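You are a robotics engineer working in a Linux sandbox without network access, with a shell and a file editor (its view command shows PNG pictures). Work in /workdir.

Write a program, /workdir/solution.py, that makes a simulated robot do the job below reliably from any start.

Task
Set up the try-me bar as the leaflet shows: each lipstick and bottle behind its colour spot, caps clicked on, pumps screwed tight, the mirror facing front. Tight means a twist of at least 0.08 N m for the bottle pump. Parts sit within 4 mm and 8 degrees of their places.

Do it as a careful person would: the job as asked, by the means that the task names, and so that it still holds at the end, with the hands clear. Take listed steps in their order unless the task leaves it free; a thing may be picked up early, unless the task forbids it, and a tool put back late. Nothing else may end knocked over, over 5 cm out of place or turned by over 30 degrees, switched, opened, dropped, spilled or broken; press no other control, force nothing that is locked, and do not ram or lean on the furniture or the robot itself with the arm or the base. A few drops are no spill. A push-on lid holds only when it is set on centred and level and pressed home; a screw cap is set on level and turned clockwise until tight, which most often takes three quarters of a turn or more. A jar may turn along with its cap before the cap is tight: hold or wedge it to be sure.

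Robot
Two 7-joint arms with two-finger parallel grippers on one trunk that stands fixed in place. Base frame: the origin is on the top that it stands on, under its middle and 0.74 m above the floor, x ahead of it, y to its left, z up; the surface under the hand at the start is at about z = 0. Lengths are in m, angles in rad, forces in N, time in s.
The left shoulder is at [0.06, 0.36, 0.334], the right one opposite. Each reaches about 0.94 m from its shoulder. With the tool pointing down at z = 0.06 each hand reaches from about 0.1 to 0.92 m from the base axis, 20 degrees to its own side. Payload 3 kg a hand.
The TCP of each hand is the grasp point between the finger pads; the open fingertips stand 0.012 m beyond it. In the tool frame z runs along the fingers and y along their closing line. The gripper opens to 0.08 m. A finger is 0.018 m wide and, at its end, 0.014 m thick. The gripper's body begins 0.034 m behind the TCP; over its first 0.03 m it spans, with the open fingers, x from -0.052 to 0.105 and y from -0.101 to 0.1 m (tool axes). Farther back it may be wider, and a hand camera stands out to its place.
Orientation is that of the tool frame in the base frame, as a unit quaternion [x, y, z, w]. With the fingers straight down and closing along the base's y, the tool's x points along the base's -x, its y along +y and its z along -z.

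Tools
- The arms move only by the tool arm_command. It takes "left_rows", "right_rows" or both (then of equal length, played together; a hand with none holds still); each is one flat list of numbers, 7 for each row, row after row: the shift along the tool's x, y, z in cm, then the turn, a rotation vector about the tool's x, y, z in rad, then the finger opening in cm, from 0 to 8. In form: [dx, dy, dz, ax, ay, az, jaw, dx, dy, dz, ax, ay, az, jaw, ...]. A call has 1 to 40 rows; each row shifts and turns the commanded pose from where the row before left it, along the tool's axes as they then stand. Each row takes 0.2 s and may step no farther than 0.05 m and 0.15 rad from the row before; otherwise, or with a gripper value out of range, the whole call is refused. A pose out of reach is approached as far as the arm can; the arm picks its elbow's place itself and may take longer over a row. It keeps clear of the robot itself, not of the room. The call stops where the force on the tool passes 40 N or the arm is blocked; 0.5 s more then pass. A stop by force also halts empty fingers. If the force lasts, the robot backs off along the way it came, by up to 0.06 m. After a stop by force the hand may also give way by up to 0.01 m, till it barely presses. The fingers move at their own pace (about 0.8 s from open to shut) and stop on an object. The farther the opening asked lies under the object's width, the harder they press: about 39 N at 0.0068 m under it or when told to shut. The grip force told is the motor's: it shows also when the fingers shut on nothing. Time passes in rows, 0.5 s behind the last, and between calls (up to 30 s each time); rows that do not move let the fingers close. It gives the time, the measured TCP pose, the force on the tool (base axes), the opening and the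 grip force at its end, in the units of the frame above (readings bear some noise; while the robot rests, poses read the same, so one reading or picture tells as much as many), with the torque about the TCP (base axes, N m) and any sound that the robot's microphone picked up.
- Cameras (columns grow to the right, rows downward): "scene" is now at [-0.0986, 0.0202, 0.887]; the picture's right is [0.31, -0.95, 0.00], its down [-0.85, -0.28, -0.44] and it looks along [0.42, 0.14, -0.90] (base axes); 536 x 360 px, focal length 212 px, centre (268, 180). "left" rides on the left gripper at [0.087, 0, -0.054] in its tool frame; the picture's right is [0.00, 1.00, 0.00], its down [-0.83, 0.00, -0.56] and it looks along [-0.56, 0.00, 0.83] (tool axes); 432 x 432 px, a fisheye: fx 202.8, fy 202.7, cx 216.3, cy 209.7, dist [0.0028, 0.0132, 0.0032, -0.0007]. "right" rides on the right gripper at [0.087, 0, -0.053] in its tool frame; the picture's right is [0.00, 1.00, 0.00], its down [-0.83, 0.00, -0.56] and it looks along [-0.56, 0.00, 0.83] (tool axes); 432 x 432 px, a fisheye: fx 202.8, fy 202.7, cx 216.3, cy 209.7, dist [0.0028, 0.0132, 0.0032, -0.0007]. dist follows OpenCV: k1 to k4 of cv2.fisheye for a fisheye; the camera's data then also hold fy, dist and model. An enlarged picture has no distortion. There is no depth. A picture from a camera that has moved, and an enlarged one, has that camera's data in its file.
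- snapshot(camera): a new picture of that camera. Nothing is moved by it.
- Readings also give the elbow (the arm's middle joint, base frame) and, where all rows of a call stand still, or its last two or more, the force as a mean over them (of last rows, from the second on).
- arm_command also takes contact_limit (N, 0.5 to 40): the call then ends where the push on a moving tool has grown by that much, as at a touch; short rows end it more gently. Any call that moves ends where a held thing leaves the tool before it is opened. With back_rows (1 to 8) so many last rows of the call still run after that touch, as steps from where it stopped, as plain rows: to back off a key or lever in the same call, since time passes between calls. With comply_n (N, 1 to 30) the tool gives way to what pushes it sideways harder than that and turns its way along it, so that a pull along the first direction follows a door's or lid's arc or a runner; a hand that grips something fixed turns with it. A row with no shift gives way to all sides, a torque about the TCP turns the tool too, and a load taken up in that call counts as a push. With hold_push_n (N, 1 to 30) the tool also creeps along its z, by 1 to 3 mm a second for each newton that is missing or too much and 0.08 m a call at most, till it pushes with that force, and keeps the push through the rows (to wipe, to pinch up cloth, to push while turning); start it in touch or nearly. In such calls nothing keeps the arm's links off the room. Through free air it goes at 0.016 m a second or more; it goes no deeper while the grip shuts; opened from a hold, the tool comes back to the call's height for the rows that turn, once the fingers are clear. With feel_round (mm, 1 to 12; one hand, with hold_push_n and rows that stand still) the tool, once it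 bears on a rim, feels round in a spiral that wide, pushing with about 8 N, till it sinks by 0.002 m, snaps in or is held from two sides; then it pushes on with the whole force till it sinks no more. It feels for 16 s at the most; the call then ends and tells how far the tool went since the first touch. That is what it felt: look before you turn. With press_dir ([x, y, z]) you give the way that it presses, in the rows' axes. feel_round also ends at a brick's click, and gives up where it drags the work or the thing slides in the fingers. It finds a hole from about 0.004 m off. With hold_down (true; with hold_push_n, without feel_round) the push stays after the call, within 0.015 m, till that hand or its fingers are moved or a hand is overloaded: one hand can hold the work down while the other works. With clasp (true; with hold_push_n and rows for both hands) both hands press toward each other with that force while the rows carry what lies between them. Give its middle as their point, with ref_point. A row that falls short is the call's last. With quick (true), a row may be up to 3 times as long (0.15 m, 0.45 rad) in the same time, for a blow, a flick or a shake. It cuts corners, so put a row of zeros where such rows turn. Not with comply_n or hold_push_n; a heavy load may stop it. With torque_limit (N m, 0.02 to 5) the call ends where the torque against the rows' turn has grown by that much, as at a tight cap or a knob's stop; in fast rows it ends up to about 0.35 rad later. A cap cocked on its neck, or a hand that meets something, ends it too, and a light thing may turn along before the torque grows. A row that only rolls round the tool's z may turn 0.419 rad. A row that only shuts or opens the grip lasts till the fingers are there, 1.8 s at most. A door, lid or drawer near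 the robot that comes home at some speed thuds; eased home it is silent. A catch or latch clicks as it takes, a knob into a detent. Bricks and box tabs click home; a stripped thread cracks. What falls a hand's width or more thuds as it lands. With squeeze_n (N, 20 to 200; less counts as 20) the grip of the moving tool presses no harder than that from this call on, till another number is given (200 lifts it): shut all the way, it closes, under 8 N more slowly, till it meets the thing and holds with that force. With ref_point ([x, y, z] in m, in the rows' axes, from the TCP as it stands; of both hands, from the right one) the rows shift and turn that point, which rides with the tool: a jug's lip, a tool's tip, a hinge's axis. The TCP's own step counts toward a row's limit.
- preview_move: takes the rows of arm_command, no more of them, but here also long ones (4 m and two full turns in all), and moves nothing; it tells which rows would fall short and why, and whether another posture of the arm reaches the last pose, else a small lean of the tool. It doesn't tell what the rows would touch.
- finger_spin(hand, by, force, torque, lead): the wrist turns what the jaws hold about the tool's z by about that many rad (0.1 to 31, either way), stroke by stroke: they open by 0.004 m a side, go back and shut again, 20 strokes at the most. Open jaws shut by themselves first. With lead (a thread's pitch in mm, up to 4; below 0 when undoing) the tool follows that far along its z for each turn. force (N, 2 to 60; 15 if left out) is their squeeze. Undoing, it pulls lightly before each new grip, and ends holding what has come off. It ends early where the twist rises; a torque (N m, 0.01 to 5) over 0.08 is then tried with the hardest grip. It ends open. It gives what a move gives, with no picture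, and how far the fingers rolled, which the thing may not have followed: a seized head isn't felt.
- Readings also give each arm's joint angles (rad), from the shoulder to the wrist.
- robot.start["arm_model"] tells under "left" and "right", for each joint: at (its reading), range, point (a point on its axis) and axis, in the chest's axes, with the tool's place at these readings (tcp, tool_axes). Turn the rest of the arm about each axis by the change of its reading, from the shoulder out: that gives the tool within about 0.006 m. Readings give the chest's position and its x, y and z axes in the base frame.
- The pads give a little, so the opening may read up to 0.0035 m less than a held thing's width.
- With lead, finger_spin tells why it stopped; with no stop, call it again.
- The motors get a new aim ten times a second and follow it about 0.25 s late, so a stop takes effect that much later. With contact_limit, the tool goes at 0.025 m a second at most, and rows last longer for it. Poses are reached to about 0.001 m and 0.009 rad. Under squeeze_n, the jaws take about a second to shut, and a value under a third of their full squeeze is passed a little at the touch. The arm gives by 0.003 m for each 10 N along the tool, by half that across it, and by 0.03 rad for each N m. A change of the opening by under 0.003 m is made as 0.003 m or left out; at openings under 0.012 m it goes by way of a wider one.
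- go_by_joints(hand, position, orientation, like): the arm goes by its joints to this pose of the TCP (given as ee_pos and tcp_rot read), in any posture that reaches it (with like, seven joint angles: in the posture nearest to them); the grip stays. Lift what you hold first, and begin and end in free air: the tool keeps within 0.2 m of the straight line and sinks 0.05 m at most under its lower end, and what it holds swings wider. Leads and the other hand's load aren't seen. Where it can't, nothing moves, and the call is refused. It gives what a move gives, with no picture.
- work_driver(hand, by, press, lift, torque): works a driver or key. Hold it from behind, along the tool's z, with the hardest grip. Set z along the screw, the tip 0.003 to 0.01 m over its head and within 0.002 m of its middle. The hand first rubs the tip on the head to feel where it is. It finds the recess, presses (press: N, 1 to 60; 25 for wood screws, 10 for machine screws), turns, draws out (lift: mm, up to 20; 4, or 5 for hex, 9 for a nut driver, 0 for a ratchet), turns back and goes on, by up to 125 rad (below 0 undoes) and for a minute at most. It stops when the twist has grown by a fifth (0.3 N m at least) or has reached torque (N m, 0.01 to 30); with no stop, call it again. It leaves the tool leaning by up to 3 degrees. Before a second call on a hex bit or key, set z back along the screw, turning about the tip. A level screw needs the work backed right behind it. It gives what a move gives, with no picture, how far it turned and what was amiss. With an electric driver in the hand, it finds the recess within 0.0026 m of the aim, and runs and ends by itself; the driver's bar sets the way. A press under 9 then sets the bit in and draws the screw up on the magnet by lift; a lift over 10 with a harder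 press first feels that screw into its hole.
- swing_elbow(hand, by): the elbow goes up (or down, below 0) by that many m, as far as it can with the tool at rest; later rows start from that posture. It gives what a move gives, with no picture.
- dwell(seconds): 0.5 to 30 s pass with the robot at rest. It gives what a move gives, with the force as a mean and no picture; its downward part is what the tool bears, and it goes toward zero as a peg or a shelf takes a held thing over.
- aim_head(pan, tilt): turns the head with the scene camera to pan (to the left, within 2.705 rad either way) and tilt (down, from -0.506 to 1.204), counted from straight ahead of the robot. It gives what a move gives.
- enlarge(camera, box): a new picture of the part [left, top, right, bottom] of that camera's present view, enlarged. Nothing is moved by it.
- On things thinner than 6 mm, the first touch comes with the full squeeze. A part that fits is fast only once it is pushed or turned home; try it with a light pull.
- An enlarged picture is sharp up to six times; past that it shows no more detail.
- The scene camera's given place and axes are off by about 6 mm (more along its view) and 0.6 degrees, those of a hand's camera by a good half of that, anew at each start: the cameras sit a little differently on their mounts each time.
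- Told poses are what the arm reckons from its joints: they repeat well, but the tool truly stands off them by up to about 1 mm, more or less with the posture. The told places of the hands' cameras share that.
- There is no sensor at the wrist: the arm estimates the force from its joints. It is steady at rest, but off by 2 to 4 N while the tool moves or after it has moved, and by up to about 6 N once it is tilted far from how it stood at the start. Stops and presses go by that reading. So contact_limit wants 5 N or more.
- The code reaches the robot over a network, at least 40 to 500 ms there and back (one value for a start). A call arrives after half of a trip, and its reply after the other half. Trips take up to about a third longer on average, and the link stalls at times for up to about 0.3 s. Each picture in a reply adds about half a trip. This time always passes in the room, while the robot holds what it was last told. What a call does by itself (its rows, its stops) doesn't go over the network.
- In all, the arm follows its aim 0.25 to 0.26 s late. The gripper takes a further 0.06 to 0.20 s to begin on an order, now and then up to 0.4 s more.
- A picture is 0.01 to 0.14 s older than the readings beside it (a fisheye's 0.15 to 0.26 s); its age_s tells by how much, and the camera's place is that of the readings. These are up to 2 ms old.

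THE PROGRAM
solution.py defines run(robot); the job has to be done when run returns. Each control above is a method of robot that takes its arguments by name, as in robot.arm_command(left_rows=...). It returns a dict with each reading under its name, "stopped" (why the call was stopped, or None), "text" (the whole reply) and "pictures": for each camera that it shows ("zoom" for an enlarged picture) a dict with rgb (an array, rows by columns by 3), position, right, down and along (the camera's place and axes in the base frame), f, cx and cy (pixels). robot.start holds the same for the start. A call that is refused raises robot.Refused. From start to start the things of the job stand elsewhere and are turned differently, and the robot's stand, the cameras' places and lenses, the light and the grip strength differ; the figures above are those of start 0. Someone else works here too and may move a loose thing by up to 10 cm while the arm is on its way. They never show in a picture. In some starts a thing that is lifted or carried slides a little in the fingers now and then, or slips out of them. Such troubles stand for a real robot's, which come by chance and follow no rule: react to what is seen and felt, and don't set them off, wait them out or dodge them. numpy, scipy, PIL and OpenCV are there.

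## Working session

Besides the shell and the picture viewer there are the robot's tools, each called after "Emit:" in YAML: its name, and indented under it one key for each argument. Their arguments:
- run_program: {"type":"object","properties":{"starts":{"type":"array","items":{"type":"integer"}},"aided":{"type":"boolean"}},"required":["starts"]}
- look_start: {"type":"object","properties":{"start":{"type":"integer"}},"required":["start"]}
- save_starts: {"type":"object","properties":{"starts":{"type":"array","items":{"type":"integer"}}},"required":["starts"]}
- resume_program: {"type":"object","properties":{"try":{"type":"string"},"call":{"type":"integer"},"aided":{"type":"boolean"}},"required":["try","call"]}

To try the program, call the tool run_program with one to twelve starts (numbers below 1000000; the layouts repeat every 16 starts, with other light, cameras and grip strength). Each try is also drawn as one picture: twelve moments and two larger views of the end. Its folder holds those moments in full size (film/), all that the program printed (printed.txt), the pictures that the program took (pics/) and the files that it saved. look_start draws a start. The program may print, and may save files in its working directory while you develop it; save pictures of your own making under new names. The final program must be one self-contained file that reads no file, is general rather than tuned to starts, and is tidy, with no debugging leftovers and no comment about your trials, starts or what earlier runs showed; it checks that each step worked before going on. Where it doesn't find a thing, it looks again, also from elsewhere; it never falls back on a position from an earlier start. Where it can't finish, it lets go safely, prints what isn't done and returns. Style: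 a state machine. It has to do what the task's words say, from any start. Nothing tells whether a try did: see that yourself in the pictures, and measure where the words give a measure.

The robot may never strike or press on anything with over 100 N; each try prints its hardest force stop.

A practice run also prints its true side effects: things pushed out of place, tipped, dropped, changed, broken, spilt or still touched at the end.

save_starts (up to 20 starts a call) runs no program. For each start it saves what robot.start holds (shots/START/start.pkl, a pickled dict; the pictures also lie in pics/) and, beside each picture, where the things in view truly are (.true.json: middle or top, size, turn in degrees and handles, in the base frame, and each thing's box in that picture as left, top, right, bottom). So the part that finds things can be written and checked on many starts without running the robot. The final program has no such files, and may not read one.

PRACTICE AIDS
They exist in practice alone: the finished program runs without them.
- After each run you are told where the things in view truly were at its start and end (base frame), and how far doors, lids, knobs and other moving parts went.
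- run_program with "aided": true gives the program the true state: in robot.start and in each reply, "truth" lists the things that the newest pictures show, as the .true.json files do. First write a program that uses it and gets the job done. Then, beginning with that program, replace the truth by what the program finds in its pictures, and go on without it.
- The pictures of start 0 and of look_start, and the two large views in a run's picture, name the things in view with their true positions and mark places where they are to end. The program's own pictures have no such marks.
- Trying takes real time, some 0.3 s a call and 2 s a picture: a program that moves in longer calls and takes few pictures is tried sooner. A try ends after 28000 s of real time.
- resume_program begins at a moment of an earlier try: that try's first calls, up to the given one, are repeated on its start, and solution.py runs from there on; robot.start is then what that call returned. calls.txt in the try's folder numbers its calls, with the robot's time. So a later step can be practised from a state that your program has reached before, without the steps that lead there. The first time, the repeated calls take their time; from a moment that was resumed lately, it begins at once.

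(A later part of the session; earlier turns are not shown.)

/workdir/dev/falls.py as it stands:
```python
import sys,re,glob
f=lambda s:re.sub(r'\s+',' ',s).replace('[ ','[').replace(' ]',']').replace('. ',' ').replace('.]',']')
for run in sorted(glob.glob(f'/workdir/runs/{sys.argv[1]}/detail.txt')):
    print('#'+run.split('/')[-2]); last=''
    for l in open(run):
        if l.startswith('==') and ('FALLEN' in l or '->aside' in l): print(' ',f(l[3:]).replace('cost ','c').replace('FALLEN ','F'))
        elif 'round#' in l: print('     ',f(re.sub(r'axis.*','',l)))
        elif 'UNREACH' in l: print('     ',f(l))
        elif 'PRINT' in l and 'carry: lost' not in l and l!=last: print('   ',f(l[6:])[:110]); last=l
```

```bash
cd /workdir; python3 dev/falls.py "031*" 2>&1 | tail -80
```

```text
  t=428.9 pecan bottle->aside left c30.9 h46 tilt58 w36 at [525 495] cpu 1.7 F90 lean 32/58 to [525 530 0] 
  t=538.3 swab pot->aside right c16.2 h51 tilt-0 w36 at [450 -240] cpu 3.9 
       UNREACHABLE left [0.47 -0.67 1.08] rows 23 
       UNREACHABLE left [0.66 -1.23 -2.23] rows 13 
       UNREACHABLE left [0.47 -0.67 1.08] rows 17 
       UNREACHABLE left [0.66 -1.23 0.91] rows 10 
    DROP pump row 5 bot.pum[288 -182 23]/60 
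       round#88+4 pump lead [295 -174 28] like 0.58 at [288.3 -181.4 22.7] lean 61 
  t=792.4 pump->pump of the pecan bottle right c37.5 h12 tilt-34 w25 at [290 -178] cpu 1.2 F61 lean 27/34 to [403 8 72] 
       UNREACHABLE left [0.47 -0.67 1.08] rows 19 
       UNREACHABLE left [0.72 -1.26 0.16] rows 11 
       UNREACHABLE left [0.47 -0.67 1.08] rows 22 
       UNREACHABLE left [0.72 -1.26 -1.67] rows 12 
    DROP mirror row 5 tes.mir[439 515 3]/90 
       round#129+4 mirror lead [440 465 4] like 0.75 at [439.3 516.3 3] lean 90 
  t=1226.7 mirror->rest left c33.3 h98 tilt-42 w70 at [437 454] cpu 2.4 F90 lean 48/42 to [372 390 4] 
       round#138+4 mirror lead [371 389 66] like 0.56 at [367.8 389.1 66.3] lean 3 
    DROP cap row 8 lip.cap[172 11 11]/90 
       round#197+4 petal lipstick lead [305 -39 34] like 0.40 at [311.1 -40 51.6] lean 0 
       round#201+5 cap lead [185 0 16] like 0.46 at [171.6 12.3 10.5] lean 90 
  t=1877.4 petal lipstick->aside right c18.7 h41 tilt-0 w20 at [311 -40] cpu 2.2 F0 lean 0/0 to [550 -395 0] 
  t=1933.0 cap->bed left c61.4 h16 tilt74 w20 at [184 -4] cpu 27.6 F90 lean 16/16 to [490 255 11] 
       round#213+4 cap lead [490 275 10] like 0.47 at [491.5 274 10.5] lean 90 
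  t=2028.4 cap->aside left c31.6 h32 tilt58 w20 at [492 254] cpu 8.4 F90 lean 32/58 to [490 275 0] 
    Not done: pump of the buff bottle, pump of the pecan bottle 
#031_start74
    carry: the right hand has lost what it held 
       round#47+4 buff bottle lead [420 -259 34] like 0.72 at [429 -238.6 18] lean 90 
  t=377.4 buff bottle->push right c56.4 h43 tilt-0 w36 at [423 -274] cpu 5.4 F90 lean 26/26 to [463 -281 18] 
       round#53+4 buff bottle lead [468 -244 18] like 0.69 at [469.3 -246.7 18] lean 90 
  t=437.0 buff bottle->bed left c65.0 h28 tilt90 w36 at [463 -282] cpu 4.1 F90 lean 0/0 to [500 359 18] 
       round#60+4 buff bottle lead [500 395 18] like 0.76 at [501.1 394.6 18] lean 90 
  t=518.5 buff bottle->aside left c33.6 h46 tilt58 w36 at [501 358] cpu 1.8 F90 lean 32/58 to [500 395 0] 
    DROP pump row 1 
    DROP mirror row 2 
       UNREACHABLE right [0.41 0.83 -1.53] rows 20 
       UNREACHABLE right [0.72 1.34 0.66] rows 11 
    DROP ruby lipstick row 4 
  t=1426.0 plum lipstick->aside left c19.4 h41 tilt48 w20 at [224 338] cpu 1.1 
    DROP plum lipstick row 3 plu.lip[167 358 10]/90 
       round#183+4 plum lipstick lead [195 350 4] like 0.73 at [165.9 358.2 9.6] lean 90 
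  t=1565.6 plum lipstick->bed right c102.7 h14 tilt-58 w20 at [200 349] cpu 7.4 F90 lean 32/32 to [311 310 10] 
       UNREACHABLE right [0.75 1.09 1.26] rows 17 
       UNREACHABLE right [0.72 1.24 0.85] rows 11 
    choose: the plum lipstick is not in sight, or not in reach 
    Not done: pump of the buff bottle, pump of the pecan bottle, plum lipstick, cap of the plum lipstick 
#031_start76
       UNREACHABLE left [0.43 -0.64 1.51] rows 23 
       UNREACHABLE left [0.58 -1.32 -1.9] rows 12 
    DROP coral lipstick row 2 
    DROP cap row 1 lip.cap[222 -11 11]/90 
       round#122+4 cap lead [220 5 22] like 0.50 at [222.5 -11.8 10.5] lean 90 
  t=1013.8 cap->bed left c64.5 h32 tilt74 w20 at [216 8] cpu 25.9 F90 lean 16/16 to [405 512 11] 
       round#129+4 cap lead [395 530 10] like 0.50 at [396 528.4 10.5] lean 90 
  t=1109.1 cap->aside left c36.5 h32 tilt58 w20 at [406 511] cpu 9.0 F90 lean 32/58 to [395 530 0] 
    Not done: pump of the buff bottle, pump of the pecan bottle 
#031_start79
    DROP buff bottle row 3 buf.bot[567 -213 18]/90 
       round#41+3 buff bottle lead [545 -224 34] like 0.66 at [567.7 -212.6 18] lean 90 
  t=335.2 swab pot->aside right c91.5 h51 tilt-0 w36 at [411 -271] cpu 4.1 
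    carry: the right hand has lost what it held 
       round#60+5 swab pot lead [555 -299 28] like 0.71 at [561.1 -326.4 18.1] lean 90 
  t=502.1 swab pot->bed right c80.5 h48 tilt-90 w36 at [553 -365] cpu 7.9 F90 lean 0/0 to [550 -350 18] 
       round#68+5 swab pot lead [550 -389 18] like 0.64 at [550.9 -391.4 18.1] lean 90 
  t=576.5 swab pot->aside right c52.9 h48 tilt58 w36 at [551 -352] cpu 3.1 F90 lean 32/58 to [200 -180 0] 
    choose: the buff bottle is not in sight, or not in reach 
       UNREACHABLE right [0.47 0.82 -0.06] rows 16 
       UNREACHABLE right [0.75 1.25 -0.6] rows 9 
    DROP petal lipstick row 6 buf.bot[567 -213 18]/90 
       round#170+4 petal lipstick lead [320 155 34] like 0.57 at [319.7 149.3 67.5] lean 0 
  t=1481.1 petal lipstick->aside left c18.8 h41 tilt-0 w20 at [320 149] cpu 1.9 F0 lean 0/0 to [430 395 0] 
    reach: the cap is not where it should be 
    DROP cap row 10 buf.bot[567 -213 18]/90 
    carry: the left hand has lost what it held 
       round#249+4 cap lead [135 570 4] like 0.29 at [159.4 569.8 10.5] lean 90 
    examine: the cap is not in sight 
    choose: the cap is not in sight, or not in reach 
       round#310+4 cap lead [205 500 82] like 0.06 at [190.7 546.7 51.1] lean 119 
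    verify: the coral lipstick is no longer in its place 
    Not done: buff bottle, pump of the buff bottle, pump of the pecan bottle, cap of the coral lipstick 
```

```bash
cd /workdir; cat src/p1_geom.py src/p2_view.py
```

```text
"""Sets up the try-me bar: bottles, pumps, swab pot and mirror, lipsticks, caps.

Lengths are in metres, angles in radians, poses are 4x4 matrices in the base frame.
"""
import copy
import enum
import functools
import itertools
from dataclasses import dataclass, replace

import cv2
import numpy as np
from scipy import ndimage
from scipy.optimize import least_squares, linear_sum_assignment
from scipy.spatial.transform import Rotation

MM = 1e-3
DEG = np.pi / 180


# ---------------------------------------------------------------- poses

def pose(position=(0, 0, 0), turn=(0, 0, 0)):
    """The pose with this position and this rotation vector."""
    T = np.eye(4)
    T[:3, :3] = Rotation.from_rotvec(np.array(turn, float)).as_matrix()
    T[:3, 3] = position
    return T


def upright(x=0.0, y=0.0, z=0.0, yaw=0.0):
    return pose((x, y, z), (0, 0, yaw))


def raised(T, by):
    return upright(z=by) @ T


def inverse(T):
    return np.linalg.inv(T)


def apply(T, points):
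    return np.asarray(points) @ T[:3, :3].T + T[:3, 3]


def turn_of(T):
    return Rotation.from_matrix(T[:3, :3]).as_rotvec()


def yaw_of(T):
    return np.arctan2(T[1, 0], T[0, 0])


def lean_of(T):
    return np.arccos(np.clip(T[2, 2], -1, 1))


def norm(v):
    return np.sqrt(np.einsum("...i,...i", v, v))


def unit(v):
    return v / np.maximum(norm(v), 1e-12)[..., None]


def wrapped(angle, period=2 * np.pi):
    return (angle + period / 2) % period - period / 2


def gap(A, B):
    """The level distance between two poses."""
    return norm(A[:2, 3] - B[:2, 3])


# ---------------------------------------------------------------- shapes

def corners_of(low, high):
    return np.array(list(itertools.product(*zip(low, high))))


def line(a, b, step):
    """Points and tangents along a straight edge."""
    a, b = np.array(a, float), np.array(b, float)
    n = int(np.clip(norm(b - a) / step, 5, 24))
    share = (np.arange(n)[:, None] + 1) / (n + 1)
    return a + share * (b - a), np.tile(unit(b - a), (n, 1))


def circle(x, y, z, radius, step):
    """Points and tangents along a level circle."""
    a = np.linspace(0, 2 * np.pi, max(12, int(2 * np.pi * radius / step)), endpoint=False)
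    return (np.c_[x + radius * np.cos(a), y + radius * np.sin(a), z + 0 * a],
            np.c_[-np.sin(a), np.cos(a), 0 * a])


class Block:
    """A box with level faces; its sizes are given in mm."""

    def __init__(self, width, depth, low, high, x=0, y=0):
        self.middle = np.array([x, y, (low + high) / 2]) * MM
        self.half = np.array([width, depth, high - low]) * MM / 2

    def distance(self, points):
        q = np.abs(points - self.middle) - self.half
        return norm(np.maximum(q, 0)) + np.minimum(q.max(-1), 0)

    def edges(self, eye, step):
        corners = np.unique(corners_of(self.middle - self.half, self.middle + self.half), axis=0)
        return [line(a, b, step) for a, b in itertools.combinations(corners, 2) if (a != b).sum() == 1]

    def skin(self, step):
        ticks = [np.linspace(-half, half, int(2 * half / step) + 2) for half in self.half]
        faces = [np.meshgrid(*(t[[0, -1]] if k == axis else t for k, t in enumerate(ticks))) for axis in range(3)]
        return self.middle + np.concatenate([np.stack(face, -1).reshape(-1, 3) for face in faces])


class Round(Block):
    """An upright cylinder; its sizes are given in mm."""

    def __init__(self, diameter, low, high, x=0, y=0):
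        super().__init__(diameter, diameter, low, high, x, y)

    def distance(self, points):
        p = points - self.middle
        q = np.stack([norm(p[..., :2]), np.abs(p[..., 2])], -1) - self.half[1:]
        return norm(np.maximum(q, 0)) + np.minimum(q.max(-1), 0)

    def edges(self, eye, step):
        (x, y, z), (radius, _, half) = self.middle, self.half
        edges = [circle(x, y, level, radius, step) for level in {z - half, z + half}]
        away = np.hypot(eye[0] - x, eye[1] - y)
        if half > 0 and away > 1.2 * radius:
            for side in (-1, 1):
                a = np.arctan2(eye[1] - y, eye[0] - x) + side * np.arccos(radius / away)
                u, v = x + radius * np.cos(a), y + radius * np.sin(a)
                edges.append(line((u, v, z - half), (u, v, z + half), step))
        return edges

    def skin(self, step):
        p = super().skin(step) - self.middle
        return self.middle + np.c_[unit(p[:, :2]) * np.abs(p[:, :2]).max(1)[:, None], p[:, 2]]


class Shape:
    """Solids with sharp edges, flat marks on them, and soft solids that only take up room.

    The origin is in the middle of the foot; period is the turn after which it looks the same (0: round).
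    One that is slotted stands in a slot, where it may lean a little about its x axis.
    """

    def __init__(self, solids, marks=(), soft=(), period=2 * np.pi, step=1.5 * MM, slotted=False):
        self.drawn = [*solids, *marks]
        self.solids = [*solids, *soft]
        self.period, self.step, self.slotted = period, step, slotted
        self.low = np.min([s.middle - s.half for s in self.solids], 0)
        self.high = np.max([s.middle + s.half for s in self.solids], 0)
        self.middle = (self.low + self.high) / 2
        self.corners = corners_of(self.low, self.high)

    def distance(self, points):
        return np.min([s.distance(points) for s in self.solids], 0)

    def shows_yaw(self, T):
        return self.period > 0 or np.sin(lean_of(T)) > 0.5

    def wobbles(self, T):
        return self.slotted and abs(T[2, 2]) > 0.98

    def around(self, T, margin):
        """The corners of a box that holds the shape in the pose T, with a margin."""
        return apply(T, corners_of(self.low - margin, self.high + margin))

    @functools.lru_cache
    def skin(self, step):
        """Points all over its surface, about step apart."""
        return np.concatenate([s.skin(step) for s in self.solids])

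    def hides(self, eye, points):
        """Which of the points the shape hides from the eye (all in its own frame)."""
        way = eye - points
        with np.errstate(divide="ignore", invalid="ignore"):
            a, b = (self.low - points) / way, (self.high - points) / way
        enter, leave = np.minimum(a, b).max(1).clip(0, 1), np.maximum(a, b).min(1).clip(0, 1)
        hidden = leave > enter
        if hidden.any():
            share = enter[hidden, None] + (leave - enter)[hidden, None] * np.linspace(0, 1, 24) ** 1.5
            rays = points[hidden, None] + share[..., None] * way[hidden, None]
            hidden[hidden] = (self.distance(rays) < -0.05 * MM).any(1)
        return hidden

    def edges(self, eye):
        """Points and tangents of the edges that show from the eye."""
        pieces = [piece for s in self.drawn for piece in s.edges(eye, self.step)]
        points, tangents = (np.concatenate(part) for part in zip(*pieces))
        shown = ~self.hides(eye, points)
        return points[shown], tangents[shown]


# ---------------------------------------------------------------- pictures

FAINT_EDGE = 0.012
FINE = (1.2, 0.8, 0.6)


def sample(image, pixels):
    """The image's values at these (column, row) places, interpolated."""
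    flat = np.float32(pixels).reshape(-1, 2)
    grid = np.pad(flat, ((0, 512 - len(flat) % 512), (0, 0))).reshape(-1, 512, 2)
    values = cv2.remap(image, grid, None, cv2.INTER_LINEAR, borderMode=cv2.BORDER_REPLICATE)
    return values.reshape(grid.size // 2, -1)[:len(flat)].reshape(pixels.shape[:-1] + image.shape[2:])


def blurred(image, sigma):
    return cv2.GaussianBlur(np.float32(image), (0, 0), sigma)


def disc(radius):
    return cv2.getStructuringElement(cv2.MORPH_ELLIPSE, (2 * int(radius) + 1,) * 2)


def stitched(pictures):
    """One picture from enlarged pictures that a camera took from one place."""
    f = min(picture["f"] for picture in pictures)
    spans = [(np.array([(0, 0), p["rgb"].shape[1::-1]]) - (p["cx"], p["cy"])) * f / p["f"] for p in pictures]
    low, high = np.min(spans, (0, 1)), np.max(spans, (0, 1))
    total = 0
    for picture, span in zip(pictures, spans):
        scale, rgb = f / picture["f"], picture["rgb"]
        weight = np.outer(*(np.bartlett(n + 2)[1:-1] for n in rgb.shape[:2]))[..., None] ** 2
        warp = np.c_[scale * np.eye(2), span[0] - low + (scale - 1) / 2]
        total += cv2.warpAffine(np.dstack([rgb * weight, weight]), warp, np.int32(high - low))
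    nearest = ndimage.distance_transform_edt(total[..., 3] == 0, return_distances=False, return_indices=True)
    total = total[tuple(nearest)]
    return dict(pictures[0], rgb=total[..., :3] / total[..., 3:], f=f, cx=-low[0], cy=-low[1])


class View:
    """An enlarged picture. mend corrects its camera's told pose; white is the table's colour in it.

    screens lists the shapes, with their poses, that may hide something from it.
    """

    def __init__(self, picture, mend, white):
        self.told = np.eye(4)
        axes = np.array([picture["right"], picture["down"], picture["along"]]).T
        self.told[:3, :3] = Rotation.from_matrix(axes).as_matrix()
        self.told[:3, 3] = picture["position"]
        self.camera, self.white = self.told @ mend, white
        self.f = picture["f"]
        self.centre = np.array([picture["cx"], picture["cy"]]) - 0.5
        self.rgb = blurred(picture["rgb"], 0.8)
        self.tone = np.log(self.rgb + 25)
        self.detail = blurred(norm(blurred(self.tone, 1.0) - blurred(self.tone, 2.5)), 2)
        self.size = np.array(self.rgb.shape[1::-1])
        self.screens, self.grains = [], {}

    @property
    def eye(self):
        return self.camera[:3, 3]

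    def behind(self, screens):
        """The same view with more screens."""
        view = copy.copy(self)
        view.screens = [*self.screens, *screens]
        return view

    def project(self, points):
        q = (points - self.eye) @ self.camera[:3, :3]
        return q[..., :2] / np.maximum(q[..., 2:], 1e-4) * self.f + self.centre

    def on_level(self, pixels, z):
        """Where the rays through these pixels meet the level z."""
        flat = (pixels - self.centre) / self.f
        rays = np.concatenate([flat, np.ones_like(flat[..., :1])], -1) @ self.camera[:3, :3].T
        return self.eye + rays * (z - self.eye[2]) / np.minimum(rays[..., 2:], -1e-4)

    def frames(self, points):
        pixels = self.project(points)
        return ((pixels > 3) & (pixels < self.size - 4)).all(-1)

    def shows(self, points):
        shown = self.frames(points)
        for shape, T in self.screens:
            back = inverse(T)
            shown[shown] = ~shape.hides(apply(back, self.eye), apply(back, points[shown]))
        return shown

    def pixel(self, point):
        """The size of a pixel at this point."""
        return max((point - self.eye) @ self.camera[:3, 2], 0.01) / self.f

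    def colours(self, points):
        """The hue in degrees and the depth of the colour seen at these points."""
        red, green, blue = np.moveaxis(np.log(sample(self.rgb, self.project(points)) / self.white + 0.1), -1, 0)
        a, b = red - green, (red + green - 2 * blue) / np.sqrt(3)
        return np.degrees(np.arctan2(b, a)), np.hypot(a, b)

    def grain(self, sigma):
        """For each pixel, twice the angle of the edge's normal, as a vector that is long at clear edges."""
        sigma = max(round(2 * sigma) / 2, 0.7)
        if sigma not in self.grains:
            soft = blurred(self.tone, sigma) * np.float32(np.hypot(sigma, 1.2) / 10)
            gx, gy = cv2.Sobel(soft, cv2.CV_32F, 1, 0), cv2.Sobel(soft, cv2.CV_32F, 0, 1)
            xx, xy, yy = (np.einsum("ijk,ijk->ij", *pair) for pair in ((gx, gx), (gx, gy), (gy, gy)))
            self.grains[sigma] = np.dstack([xx - yy, 2 * xy]) / (xx + yy + (3 * FAINT_EDGE) ** 2)[..., None] ** 0.85
        return self.grains[sigma]

    def strange(self):
        """Two masks: where the table should show past the screens, and where something else shows there."""
        pixels = np.dstack(np.meshgrid(*(np.arange(2, n - 2, 5) for n in self.size)))
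        table = cv2.erode(cv2.resize(np.uint8(self.shows(self.on_level(pixels, 0))), self.size), disc(7))
        busy = np.uint8(self.detail > 0.011 + np.percentile(self.detail, 30))
        regions, _ = ndimage.label(cv2.morphologyEx(busy, cv2.MORPH_CLOSE, disc(5)) == 0)
        enclosed = np.uint8((regions == 0) | (np.bincount(regions.ravel())[regions] < 4000))
        return np.float32(np.dstack([table, table * cv2.erode(enclosed, disc(2))]))

    def unexplained(self):
        """A mask of the pixels in which none of the screens shows."""
        mask = np.ones(self.size[::-1], np.float32)
        for shape, T in self.screens:
            for solid in shape.solids:
                points = apply(T, solid.skin(10 * MM))
                pixels = self.project(points[(points - self.eye) @ self.camera[:3, 2] > 10 * MM])
                if len(pixels):
                    cv2.fillConvexPoly(mask, cv2.convexHull(np.int32(pixels)), 0)
        return cv2.erode(mask, disc(3))

    def outline(self, shape, T):
        """The shape's visible edge points (own frame), their pixels and their normals there."""
        points, tangents = shape.edges(apply(inverse(T), self.eye))
        shown = self.shows(apply(T, points))
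        points, tangents = points[shown], tangents[shown]
        pixels = self.project(apply(T, points))
        along = self.project(apply(T, points + 0.1 * MM * tangents)) - pixels
        long = norm(along) * self.pixel(T[:3, 3]) > 0.02 * MM
        return points[long], pixels[long], unit(along[long])[:, ::-1] * (1, -1)

    def edges_near(self, pixels, normals, reach):
        """For each pixel, the offset along its normal to the likeliest edge, and that edge's strength."""
        offsets = np.arange(-reach - 1.5, reach + 1.6, 0.5)
        across = pixels[:, None] + offsets[:, None] * normals[:, None]
        aside = normals[:, None, ::-1] * (1, -1)
        profile = np.mean([sample(self.tone, across + k * aside) for k in (-2, -1, 0, 1, 2)], 0)
        slope, offsets = norm(profile[:, 2:] - profile[:, :-2]), offsets[2:-2]
        before, here, after = slope[:, :-2], slope[:, 1:-1], slope[:, 2:]
        peaks = here * ((here >= before) & (here >= after))
        best = (np.sqrt(peaks) * np.exp(-(offsets / reach) ** 2)).argmax(1)
        before, here, after, strength = (a[np.arange(len(best)), best] for a in (before, here, after, peaks))
        finer = 0.25 * (after - before) / np.maximum(2 * here - before - after, 1e-6)
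        return offsets[best] + finer.clip(-0.25, 0.25), strength


def fit_edges(views, shape, T, free=None, reaches=(2, *FINE), axes=None):
    """Moves the shape till its edges lie on the pictures' edges, and returns its pose.

    free marks the shifts and turns that may change, in the frame axes; if these are left out, the
    shape moves as on a table. reaches are the search widths in mm.
    """
    if free is None:
        free = (1, 1, 0, shape.wobbles(T), 0, shape.shows_yaw(T))
    nudges = np.diag([0.1 * MM] * 3 + [0.003] * 3)[np.flatnonzero(free)]

    def moved(by):
        frame = upright(*apply(T, shape.middle), yaw_of(T)) if axes is None else axes
        return frame @ pose(by[:3], by[3:]) @ inverse(frame) @ T

    for reach in reaches:
        rows, nudged = [], [moved(nudge) for nudge in nudges]
        for view in views:
            points, pixels, normals = view.outline(shape, T)
            if len(points) >= 10:
                width = max(reach * MM / view.pixel(apply(T, points.mean(0))), 2.0)
                offsets, strength = view.edges_near(pixels, normals, width)
                slopes = [((view.project(apply(N, points)) - pixels) * normals).sum(1) for N in nudged]
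                rows.append(np.column_stack([strength, offsets / width, *(s / width for s in slopes)]))
        if not rows:
            break
        rows = np.concatenate(rows)
        strength, offsets, slopes = rows[:, 0], rows[:, 1], rows[:, 2:]
        trust = strength ** 2 / (strength ** 2 + (2 * FAINT_EDGE) ** 2)
        step = np.zeros(len(nudges))
        for spread in (0.7, 0.5, 0.3, 0.3):
            weights = trust / (1 + ((offsets - slopes @ step) / spread) ** 2) ** 2
            step = np.linalg.solve(slopes.T * weights @ slopes + 1e-3 * np.eye(len(nudges)),
                                   slopes.T * weights @ offsets)
        T = moved(step @ nudges)
    return T


def outline_share(views, shape, T):
    """The share of the shape's outline that lies on edges which run the same way."""
    met = [np.zeros(10)]
    for view in views:
        points, pixels, normals = view.outline(shape, T)
        if len(points) >= 10:
            near = max(0.5 * MM / view.pixel(apply(T, points.mean(0))), 1.0)
            offsets, strength = view.edges_near(pixels, normals, 2 * near)
            nx, ny = normals.T
            grain = unit(sample(view.grain(0), pixels + offsets[:, None] * normals))
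            alike = (grain * np.c_[nx * nx - ny * ny, 2 * nx * ny]).sum(1) > 0.7
            met.append(alike & (strength > FAINT_EDGE) & (np.abs(offsets) < near))
    return np.concatenate(met).mean()


def edge_scores(views, shape, T, shifts, blur):
    """For each shift of the pose T, how well the shape's outline meets edges."""
    scores = np.zeros(len(shifts))
    for view in views:
        points, _, normals = view.outline(shape, T)
        if len(points) >= 10:
            nx, ny = normals.T
            met = sample(view.grain(blur / view.pixel(T[:3, 3])), view.project(apply(T, points) + shifts[:, None]))
            scores += (met[..., 0] * (nx * nx - ny * ny) + met[..., 1] * (2 * nx * ny)).clip(0).mean(1)
    return scores


def search_edges(views, shape, guesses, shifts, blur):
    """Of all guessed poses, each moved by all shifts, the one whose outline meets the most edges."""
    scores = np.array([edge_scores(views, shape, T, shifts, blur) for T in guesses])
    guess, shift = np.unravel_index(scores.argmax(), scores.shape)
    return pose(shifts[shift]) @ guesses[guess]


def spread_over(reach, step, u=(1, 0, 0), v=(0, 1, 0)):
    """A grid of shifts along the directions u and v."""
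    ticks = np.arange(-round(reach / step), round(reach / step) + 1) * step
    return (ticks[:, None, None] * np.asarray(u) + ticks[None, :, None] * np.asarray(v)).reshape(-1, 3)


def fit_resting(views, shape, T, reach, turns=(0,)):
    """The pose of a thing that rests within reach of the pose T, turned by about one of the turns."""
    step, middle = np.clip(reach / 8, 0.8 * MM, 4 * MM), pose(apply(T, shape.middle))
    guesses = [middle @ upright(yaw=turn) @ inverse(middle) @ T for turn in (turns if shape.shows_yaw(T) else [0])]
    if shape.wobbles(T):
        guesses = [guess @ pose(turn=(lean * DEG, 0, 0)) for guess in guesses for lean in np.arange(-6, 7, 1.5)]
    T = search_edges(views, shape, guesses, spread_over(reach, step), step / 2)
    return fit_edges(views, shape, T, reaches=(max(2, step / MM), 1.6, 1.0, 0.6))


def fit_held(view, shape, T):
    """The pose of a thing that hung in the pose T before the camera, and may have slid down since."""
    axes = upright(yaw=yaw_of(view.camera))
    T = fit_edges([view], shape, T, (1, 0, 0, 0, 0, 0), (1.5, 1), axes)
    kept = fit_edges([view], shape, T, (1, 1, 0, shape.slotted, 0, shape.slotted), FINE)
    slid = search_edges([view], shape, [T], np.outer(np.arange(-32, 3), (0, 0, 0.5 * MM)), 0.3 * MM)
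    slid, free = (fit_edges([view], shape, slid, (1, away, 1, 0, 0, 0), FINE, axes) for away in (0, 1))
    lower = T[2, 3] - max(slid[2, 3], free[2, 3]) > 1.5 * MM
    return slid if lower and outline_share([view], shape, slid) > outline_share([view], shape, kept) else kept
```

```bash
cd /workdir; cat src/p3_arm.py src/p4_things.py
```

```text
# ---------------------------------------------------------------- the robot

DOWN = pose(turn=(0, np.pi, 0))
CAMERA_MOUNT = pose((0.087, 0, -0.0535), (0, -0.595, 0)) @ upright(yaw=np.pi / 2)
WIDE_OPEN = 0.08
ROW_LIMIT = 40
WRIST_BEHIND, WRIST_ASIDE, WRIST_NEAREST, WRIST_FARTHEST, WRIST_TWIST = 0.207, 0.088, 0.306, 0.76, 2.65
UNDER_WRIST = np.array([(x, y, 0.8 * max(np.hypot(x, y) - 0.08, 0) - 0.06) for x, y, _ in spread_over(0.18, 0.03)])
PLAIN_POSE, PLAIN_JOINTS = upright(0.48, 0, 0.45) @ DOWN, (-0.25, 0.0, 2.05, 0.0, 1.35, 0.0)
STAND = Shape([Round(106, 0, 50), Block(150, 56, 40, 125)]), np.eye(4)


class Setback(Exception):
    """A step did not go as planned; the job takes stock and tries again."""


@functools.lru_cache
def hand_shape(opening):
    """The gripper, open by so many mm, with its camera and the wrist, in the tool's frame."""
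    fingers = [Block(width, outer - inner, low, high, y=side * (opening + outer + inner) / 2)
               for side in (-1, 1)
               for width, inner, outer, low, high in ((18, 0, 15, -7, 12), (20, 6, 21, -15, -7), (21, 9, 27, -34, -15))]
    return Shape([*fingers, Block(46, 206, -55, -34)],
                 soft=[Block(64, 206, -110, -55), Block(28, 34, -91, -50, x=-42), Block(40, 32, -90, -60, x=93),
                       Block(18, 32, -60, -52, x=91), Block(50, 14, -105, -72, x=55), Block(50, 180, -165, -110),
                       Round(112, -290, -110)])


def limb(a, b, thickness):
    """The shape and the pose of a link that runs from the point a to the point b."""
    way, cap = unit(b - a), 0.4 * thickness
    return (Shape([Round(thickness, -cap, norm(b - a) / MM + cap)]),
            pose(a, unit(np.cross((0, 0, 1), way)) * np.arccos(way[2])))


def steps_between(A, B, stride, swing=0.0):
    """The poses along the straight way from A to B, which turns by swing about the vertical."""
    turn = turn_of(inverse(A) @ upright(yaw=-swing) @ B)
    n = int(max(norm(B[:3, 3] - A[:3, 3]) / stride, (norm(turn) + abs(swing)) / (4 * stride))) + 1
    return [pose(A[:3, 3] + (B - A)[:3, 3] * share, (0, 0, swing * share)) @ pose(-A[:3, 3]) @ A @ pose(turn=turn * share)
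            for share in np.arange(1, n + 1) / n]


def drawn_up(T, by):
    """The tool's pose T, lifted by this height along the faces of its pads."""
    up = np.array([0, 0, 1]) - T[2, 1] * T[:3, 1]
    return pose(by * up / up[2]) @ T


class Camera:
    """One of the robot's cameras. mend corrects its told pose; white is the table's colour in it."""

    def __init__(self, robot, name):
        self.robot, self.name = robot, name
        self.whole = robot.snapshot(camera=name)["pictures"][name]
        self.mend, self.white = np.eye(4), np.full(3, 180.0)

    def enlarge(self, *groups):
        """One view from an enlarged picture of each group of pixels."""
        size, pictures = np.array(self.whole["rgb"].shape[1::-1]), []
        for pixels in groups:
            low = np.clip(pixels.min(0), 0, size - 24)
            box = [float(v) for v in (*low, *np.clip(pixels.max(0), low + 24, size))]
            pictures.append(self.robot.enlarge(camera=self.name, box=box)["pictures"]["zoom"])
        return View(stitched(pictures) if len(pictures) > 1 else pictures[0], self.mend, self.white)


class Rig:
    """The robot with its newest readings, what it has heard, its two arms and its scene camera.

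    wall is the pose of the wall ahead, which counts as out of reach till it has been seen.
    """

    def __init__(self, robot):
        self.robot, self.heard, self.wall = robot, "", upright(2.0)
        self.readings = robot.aim_head(pan=0.1, tilt=1.08)
        self.camera = Camera(robot, "scene")
        self.arms = [Arm(self, "left"), Arm(self, "right")]

    def act(self, control, **arguments):
        self.readings = getattr(self.robot, control)(**arguments)
        self.heard += self.readings["text"].partition("heard:")[2].partition("\n")[0]
        return self.readings

    def look(self, *groups):
        """A view of these groups of points from the scene camera, which knows what the robot hides."""
        whole = View(self.camera.whole, self.camera.mend, self.camera.white)
        view = self.camera.enlarge(*(whole.project(points) for points in groups))
        return view.behind([STAND, *(part for arm in self.arms for part in arm.body())])


class Arm:
    """One arm with its gripper and camera; aim is the pose and jaw the opening that it was last told.

    doubts lists the poses that it had trouble with, each with the cost of trying it again.
    """

    def __init__(self, rig, side):
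        self.rig, self.side = rig, side
        self.sign = 1 if side == "left" else -1
        self.shoulder = np.array([0.06, 0.36 * self.sign, 0.334])
        self.column = limb(self.shoulder * (1, 1, 0), self.shoulder, 190)
        self.camera = Camera(rig.robot, side)
        self.aim, self.jaw, self.doubts = self.tool, WIDE_OPEN, []

    def reading(self, name):
        return np.array(self.rig.readings[f"{self.side}_{name}"])

    @property
    def tool(self):
        return pose(self.reading("ee_pos"), Rotation.from_quat(self.reading("tcp_rot")).as_rotvec())

    @property
    def opening(self):
        return float(self.reading("opening"))

    @property
    def holding(self):
        return self.jaw == 0 and self.opening > 2 * MM

    def body(self):
        elbow, wrist = self.reading("elbow"), apply(self.tool, (0, 0, -WRIST_BEHIND))
        return [self.column, limb(self.shoulder, elbow, 220), limb(elbow, wrist, 220),
                (hand_shape(round(self.opening / MM)), self.tool)]

    def posture(self, T):
        """The wrist's distance and bearing from the shoulder, and its twist from the middle of its range."""
        x, y = (T[..., k, 3] - WRIST_BEHIND * T[..., k, 2] - self.shoulder[k] for k in (0, 1))
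        bearing, heading = np.arctan2(y, x), np.arctan2(-T[..., 0, 1], T[..., 1, 1])
        return np.hypot(x, y), bearing, wrapped(heading - bearing + self.sign * np.pi / 4)

    def wall_room(self, T):
        """The room to spare between the wall and the wrist, which needs more of it as the hand leans."""
        return self.rig.wall[0, 3] - T[..., 0, 3] + WRIST_BEHIND * T[..., 0, 2] - 0.07 - 0.1 * norm(T[..., :2, 2])

    def underside(self, T):
        """The low points of the wrist and the forearm, which hang the lower the more the fingers point outward."""
        bearing, along = self.posture(T)[1], T[:3, 2]
        out = np.array([np.cos(bearing), np.sin(bearing), 0])
        sag = 0.1 * norm(along[:2]) * np.clip(0.35 + along @ out / 0.3, -0.5, 1)
        back = unit((out @ along) * along - out) * (1, 1, 0)
        points = apply(T, (0, 0, -WRIST_BEHIND)) + WRIST_ASIDE * back - (0, 0, sag) + UNDER_WRIST
        return points[points[:, 2] < 0.15]

    def within_reach(self, T):
        """The pose T, moved away from the shoulder or the wall if it is too near to them."""
        distance, bearing, _ = self.posture(T)
        T = upright(*max(WRIST_NEAREST + MM - distance, 0) * np.array([np.cos(bearing), np.sin(bearing)])) @ T
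        hand_room = self.rig.wall[0, 3] - apply(T, hand_shape(0).skin(20 * MM))[:, 0].max() - 15 * MM
        return upright(min(self.wall_room(T) - MM, hand_room, 0)) @ T

    def route(self, start, goal, level, stride):
        """The poses on the way up to the level, across round the shoulder, and down to the goal."""
        A, B = (raised(T, max(level - T[2, 3], 0)) for T in (start, goal))
        across = steps_between(A, B, stride, sum(self.posture(B)[1:]) - sum(self.posture(A)[1:]))
        path = [start, A, A, *map(self.within_reach, across[:-1]), B, B, goal, goal]
        return [T for pair in zip(path, path[1:]) for T in steps_between(*pair, 1.05 * stride)]

    def rows(self, poses):
        rows = []
        for A, B in zip([self.aim, *poses], poses):
            step = inverse(A) @ B
            rows += [*step[:3, 3] * 100, *turn_of(step), self.jaw * 100]
        return {f"{self.side}_rows": [float(v) for v in rows]}

    def reaches(self, poses):
        """Whether the arm could follow these poses."""
        return "every row is in reach" in self.rig.robot.preview_move(**self.rows(poses[:ROW_LIMIT]))["text"]

    def play(self, poses, **options):
        """Plays one row for each pose. Returns the reply; the aim follows where the arm stopped short."""
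        held = self.holding
        reply = self.rig.act("arm_command", **self.rows(poses), **options)
        miss = inverse(poses[-1]) @ self.tool
        short = norm(miss[:3, 3]) > 2.5 * MM or norm(turn_of(miss)) > 0.025
        self.aim = self.tool if short or reply["stopped"] else poses[-1]
        if held and (not self.holding or "left the tool" in str(reply["stopped"])):
            raise Setback(f"the {self.side} hand has lost what it held")
        return reply

    def follow(self, poses):
        """Moves through free air."""
        for first in range(0, len(poses), ROW_LIMIT):
            stretch = poses[first:first + ROW_LIMIT]
            stopped = self.play(stretch)["stopped"]
            miss = inverse(stretch[-1]) @ self.tool
            if stopped or norm(miss[:3, 3]) > 12 * MM or norm(turn_of(miss)) > 0.05:
                raise Setback(f"the {self.side} arm did not get there ({stopped or 'out of reach'})")

    def move(self, goal):
        self.follow([*steps_between(self.aim, goal, 0.025), goal])

    def swing(self, bearing):
        """Lifts the hand high and swings it round the shoulder to this bearing, in the arm's plain posture."""
        now = self.posture(self.aim)[1]
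        bearings = np.linspace(now, bearing, int(abs(bearing - now) / 1.4) + 2)
        poses = [upright(*self.shoulder[:2], 0, b) @ PLAIN_POSE for b in bearings]
        if norm((self.aim - poses[0])[:3, 3]) > 20 * MM:
            try:
                self.follow(self.route(self.aim, poses[0], 0.33, 0.035))
            except Setback:
                if self.tool[2, 3] < 0.3:
                    raise
        for b, T in zip(bearings[1:], poses[1:]):
            joints = [float(-self.sign * b), *PLAIN_JOINTS]
            if np.abs(self.reading("joint angles") - joints).max() > 0.2:
                self.rig.act("go_by_joints", hand=self.side, position=T[:3, 3].tolist(), like=joints,
                             orientation=Rotation.from_matrix(T[:3, :3]).as_quat().tolist())
                self.aim = self.tool

    def park(self):
        self.swing(1.6 * self.sign)

    def settle(self, goal, point=(0, 0, 0)):
        """Moves to the goal, then nudges the tool till this point of it is where the goal puts it."""
        self.move(goal)
        for _ in range(4):
            miss = inverse(self.tool) @ goal
            if norm((apply(miss, point) - point) * (1, 1, 0.5)) < 0.4 * MM and norm(turn_of(miss)) < 0.01:
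                break
            self.play([self.aim @ pose(0.8 * miss[:3, 3], 0.8 * turn_of(miss))])
        self.aim = goal

    def feel_down(self, depth, force):
        """Goes down by depth or till the push has grown by force."""
        goal = (raised if self.holding else drawn_up)(self.aim, -depth)
        self.play(steps_between(self.aim, goal, max(2 * MM, depth / 35)), contact_limit=force)

    def sink_to(self, level, beyond=0.0):
        """Goes gently down to the level, and beyond, unless it bears on something. Returns how far it is short."""
        for force in (6, 9):
            if self.tool[2, 3] > level + 2 * MM:
                self.feel_down(self.aim[2, 3] - level + beyond, force)
        return self.tool[2, 3] - level

    def grip(self, opening, squeeze=200):
        self.jaw = min(opening, WIDE_OPEN)
        self.rig.act("arm_command", **self.rows([self.aim] * 2), squeeze_n=squeeze)

    def look(self, points):
        """A view of these points from the hand's camera, which knows what the robot hides."""
        lens, q = self.camera.whole, apply(inverse(self.tool @ CAMERA_MOUNT @ self.camera.mend), points)
        angle = np.minimum(np.arctan2(norm(q[:, :2]), q[:, 2]), 0.9)
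        bent = angle * np.polyval([*lens["dist"][::-1], 1], angle ** 2)
        view = self.camera.enlarge(unit(q[:, :2]) * bent[:, None] * lens["f"] + (lens["cx"], lens["cy"]))
        return view.behind([STAND, self.column, (Shape(hand_shape(round(self.opening / MM)).drawn), self.tool)])


# ---------------------------------------------------------------- the things of the job

@dataclass(eq=False)
class Paint:
    """A colour: its hue and the hue's spread in degrees, and the range of its depth."""
    hue: float
    spread: float
    palest: float
    deepest: float

    def matches(self, view, points):
        hue, depth = view.colours(points)
        beyond = depth - depth.clip(self.palest, self.deepest)
        return np.exp(-(wrapped(hue - self.hue, 360) / self.spread) ** 4 - (beyond / 0.04) ** 2)


class Speckle:
    """The look of a bundle of swabs: light, colourless and full of fine detail."""

    @staticmethod
    def matches(view, points):
        around = view.project(points)[..., None, :] + spread_over(4, 4)[:, :2]
        light = (sample(view.rgb, around) / view.white).mean((-2, -1)) > 0.35
        return (sample(view.detail, around).min(-1) / 0.04 - 0.7).clip(0, 1) * light * (view.colours(points)[1] < 0.1)


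class Shade:
    """The look of clear plastic: colourless, and a little darker than the table all round it."""

    @staticmethod
    def matches(view, points):
        ring = circle(0, 0, 0, 26 * MM, 12 * MM)[0]
        inside, around = (sample(view.tone, view.project(points[..., None, :] + r)).mean(-1) for r in (ring / 5, ring))
        darker = np.percentile(around, 40, -1) - inside.mean(-1)
        return (darker / 0.05).clip(0, 1) * (darker < 0.45) * (view.colours(points)[1] < 0.16)


@dataclass(eq=False)
class Kind:
    """A sort of thing. stance is its pose over its place on the table; standing so, it shows its paint between
    the heights painted (mm). However it lies, it shows the paint badge at the points badged.

    The fingers hold it by its width, with squeeze (N) at most: from above at one of the heights grips (mm),
    from the side at one of the heights waists.
    """
    name: str
    shape: Shape
    stance: np.ndarray = None
    paint: Paint = None
    painted: tuple = ()
    badge: Paint = None
    badged: np.ndarray = None
    width: float = 0.0
    grips: tuple = ()
    waists: tuple = ()
    squeeze: float = 200


def on_axis(*heights):
    return np.outer(heights, (0, 0, MM))


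BAR_TOP = 32
GOLD = Paint(77, 9, 0.5, 1.4)
LIPSTICK_COLUMNS, BOTTLE_COLUMNS = (-99, -33, 33, 99), (-112, -46)
SPOTS = ([Round(21.5, BAR_TOP, BAR_TOP, x, -56) for x in LIPSTICK_COLUMNS]
         + [Round(18.6, BAR_TOP, BAR_TOP, x, 8) for x in BOTTLE_COLUMNS])
SPOT_PLACES = np.array([spot.middle for spot in SPOTS])
LIPSTICK_SHAPE = Shape([Block(19.1, 19.1, 0, 35.8), Round(15, 35.8, 50.6)], soft=[Round(12.5, 50.6, 71)], period=np.pi / 2)
BOTTLE_SHAPE = Shape([Block(36, 36, 0, 61.6), Round(18, 61.6, 72.7)], [Round(11.7, 72.7, 72.7)], period=np.pi / 2, step=2 * MM)
MIRROR_GLASS = Block(61.8, 0, 27.7, 120.7, y=-3)
MIRROR_FACE = np.concatenate([on_axis(8, 14, 20, 40, 55, 70, 85, 105, 111, 117) + (x * MM, 0, 0) for x in range(-20, 21, 10)])

BAR = Kind("bar", Shape([], [*SPOTS, Block(290, 144, BAR_TOP, BAR_TOP)], [Block(290, 144, 0, BAR_TOP)], step=3 * MM))
LEAFLET = Kind("leaflet", Shape([], [Block(420, 297, 0, 0, y=148.5)], [Block(420, 297, -40, 0, y=148.5)], step=8 * MM),
               pose((0, 0, 4 * MM), (60 * DEG, 0, 0)))
HOLDER = Kind("pump holder", Shape([Block(110, 50, 0, 56)], period=np.pi, step=4 * MM), upright())
REST = Kind("mirror rest", Shape([Block(96, 50, 0, 22)], period=np.pi, step=4 * MM), upright())
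BOTTLES = [Kind(f"{name} bottle", BOTTLE_SHAPE, upright(), paint, (48, 62), replace(paint, palest=0.83 * paint.palest),
                np.concatenate([on_axis(66, 68, 70, 71), corners_of((-15, -15, 3), (15, 15, 59)) * MM]),
                width=36 * MM, grips=(54, 60, 64), waists=(46, 28))
           for name, paint in (("buff", Paint(62, 8, 0.3, 0.48)), ("pecan", Paint(62, 7, 0.56, 0.8)))]
LIPSTICKS = [Kind(f"{name} lipstick", LIPSTICK_SHAPE, upright(), paint, (8, 66), paint, on_axis(18, 5, 31, 55, 64),
                  width=19.5 * MM, grips=(41,), waists=(31, 14))
             for name, paint in (("ruby", Paint(26, 12, 0.55, 1.7)), ("coral", Paint(51, 9, 0.62, 1.4)),
                                 ("petal", Paint(5, 15, 0.3, 0.52)), ("plum", Paint(-32, 22, 0.17, 0.8)))]
PUMP = Kind("pump", Shape([Round(24.7, 0, 19.5), Round(15.4, 26.3, 39), Round(4, -48, 0)], [], [Round(9, 19.5, 26.3)], 0),
            upright(z=56 * MM), GOLD, (3, 17), GOLD, on_axis(10, 4, 16),
            width=25 * MM, grips=(14.5, 17.5, 21), waists=(12,))
MIRROR = Kind("mirror", Shape([Block(69.6, 6, 0, 124.6)], [MIRROR_GLASS], period=np.pi, step=4 * MM, slotted=True),
              pose((0, 0, 4 * MM), (-3 * DEG, 0, 0)), Paint(7, 16, 0.13, 0.33), (122, 125), Paint(5, 22, 0.11, 0.42),
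              np.concatenate([on_axis(12, 122.5), *(on_axis(2, 42, 82, 122.5) + (x * MM, 0, 0) for x in (-33.5, 33.5))]),
              width=6 * MM, grips=(110, 116), waists=(98, 66, 34))
POT = Kind("swab pot", Shape([Round(36.2, 1, 57.6)], [Round(33, 57.6, 57.6)], [Round(30, 57.6, 78)], 0),
           upright(), Speckle, (64, 76), Speckle, on_axis(69),
           width=36 * MM, grips=(51, 58), waists=(48, 28), squeeze=25)
CAP = Kind("cap", Shape([Round(21, 0, 40.8)], [Round(21, 5.5, 5.5)], period=0),
           upright(), Shade, (8, 36), Paint(75, 9, 0.3, 1.4),
           np.concatenate([on_axis(3), circle(0, 0, 3 * MM, 9.5 * MM, 10 * MM)[0]]),
           width=20.5 * MM, grips=(32, 40), waists=(32, 16), squeeze=25)
CAPPED_SHAPE = Shape([Block(19.1, 19.1, 0, 35.8), Round(21, 36, 76.8)], [Round(21, 41.5, 41.5)], period=np.pi / 2)
CAPPED = {kind: replace(kind, name=f"capped {kind.name}", shape=CAPPED_SHAPE, painted=(8, 33), badged=on_axis(18, 5, 31),
                        width=CAP.width, grips=(68, 76), waists=(31, 56, 14), squeeze=CAP.squeeze)
          for kind in LIPSTICKS}
WALL = Shape([], [Block(0, 200, 0, 0, y=y) for y in range(-400, 500, 200)], [Block(20, 1500, 500, 500, x=10)], step=8 * MM)
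MIRROR_FOOT, MIRROR_CORNERS = (Shape([], [Block(0, 4, z, z, x) for z in levels for x in (-34.8, 34.8)],
                                     MIRROR.shape.solids, step=0.3 * MM) for levels in ([0], [0, 124.6]))
MIRROR_IN_REST = Shape([Block(69, 6, 18, 125), Block(96, 50, -4, 18)], step=4 * MM)
PUMP_SEATS = (-32 * MM, 32 * MM)
```

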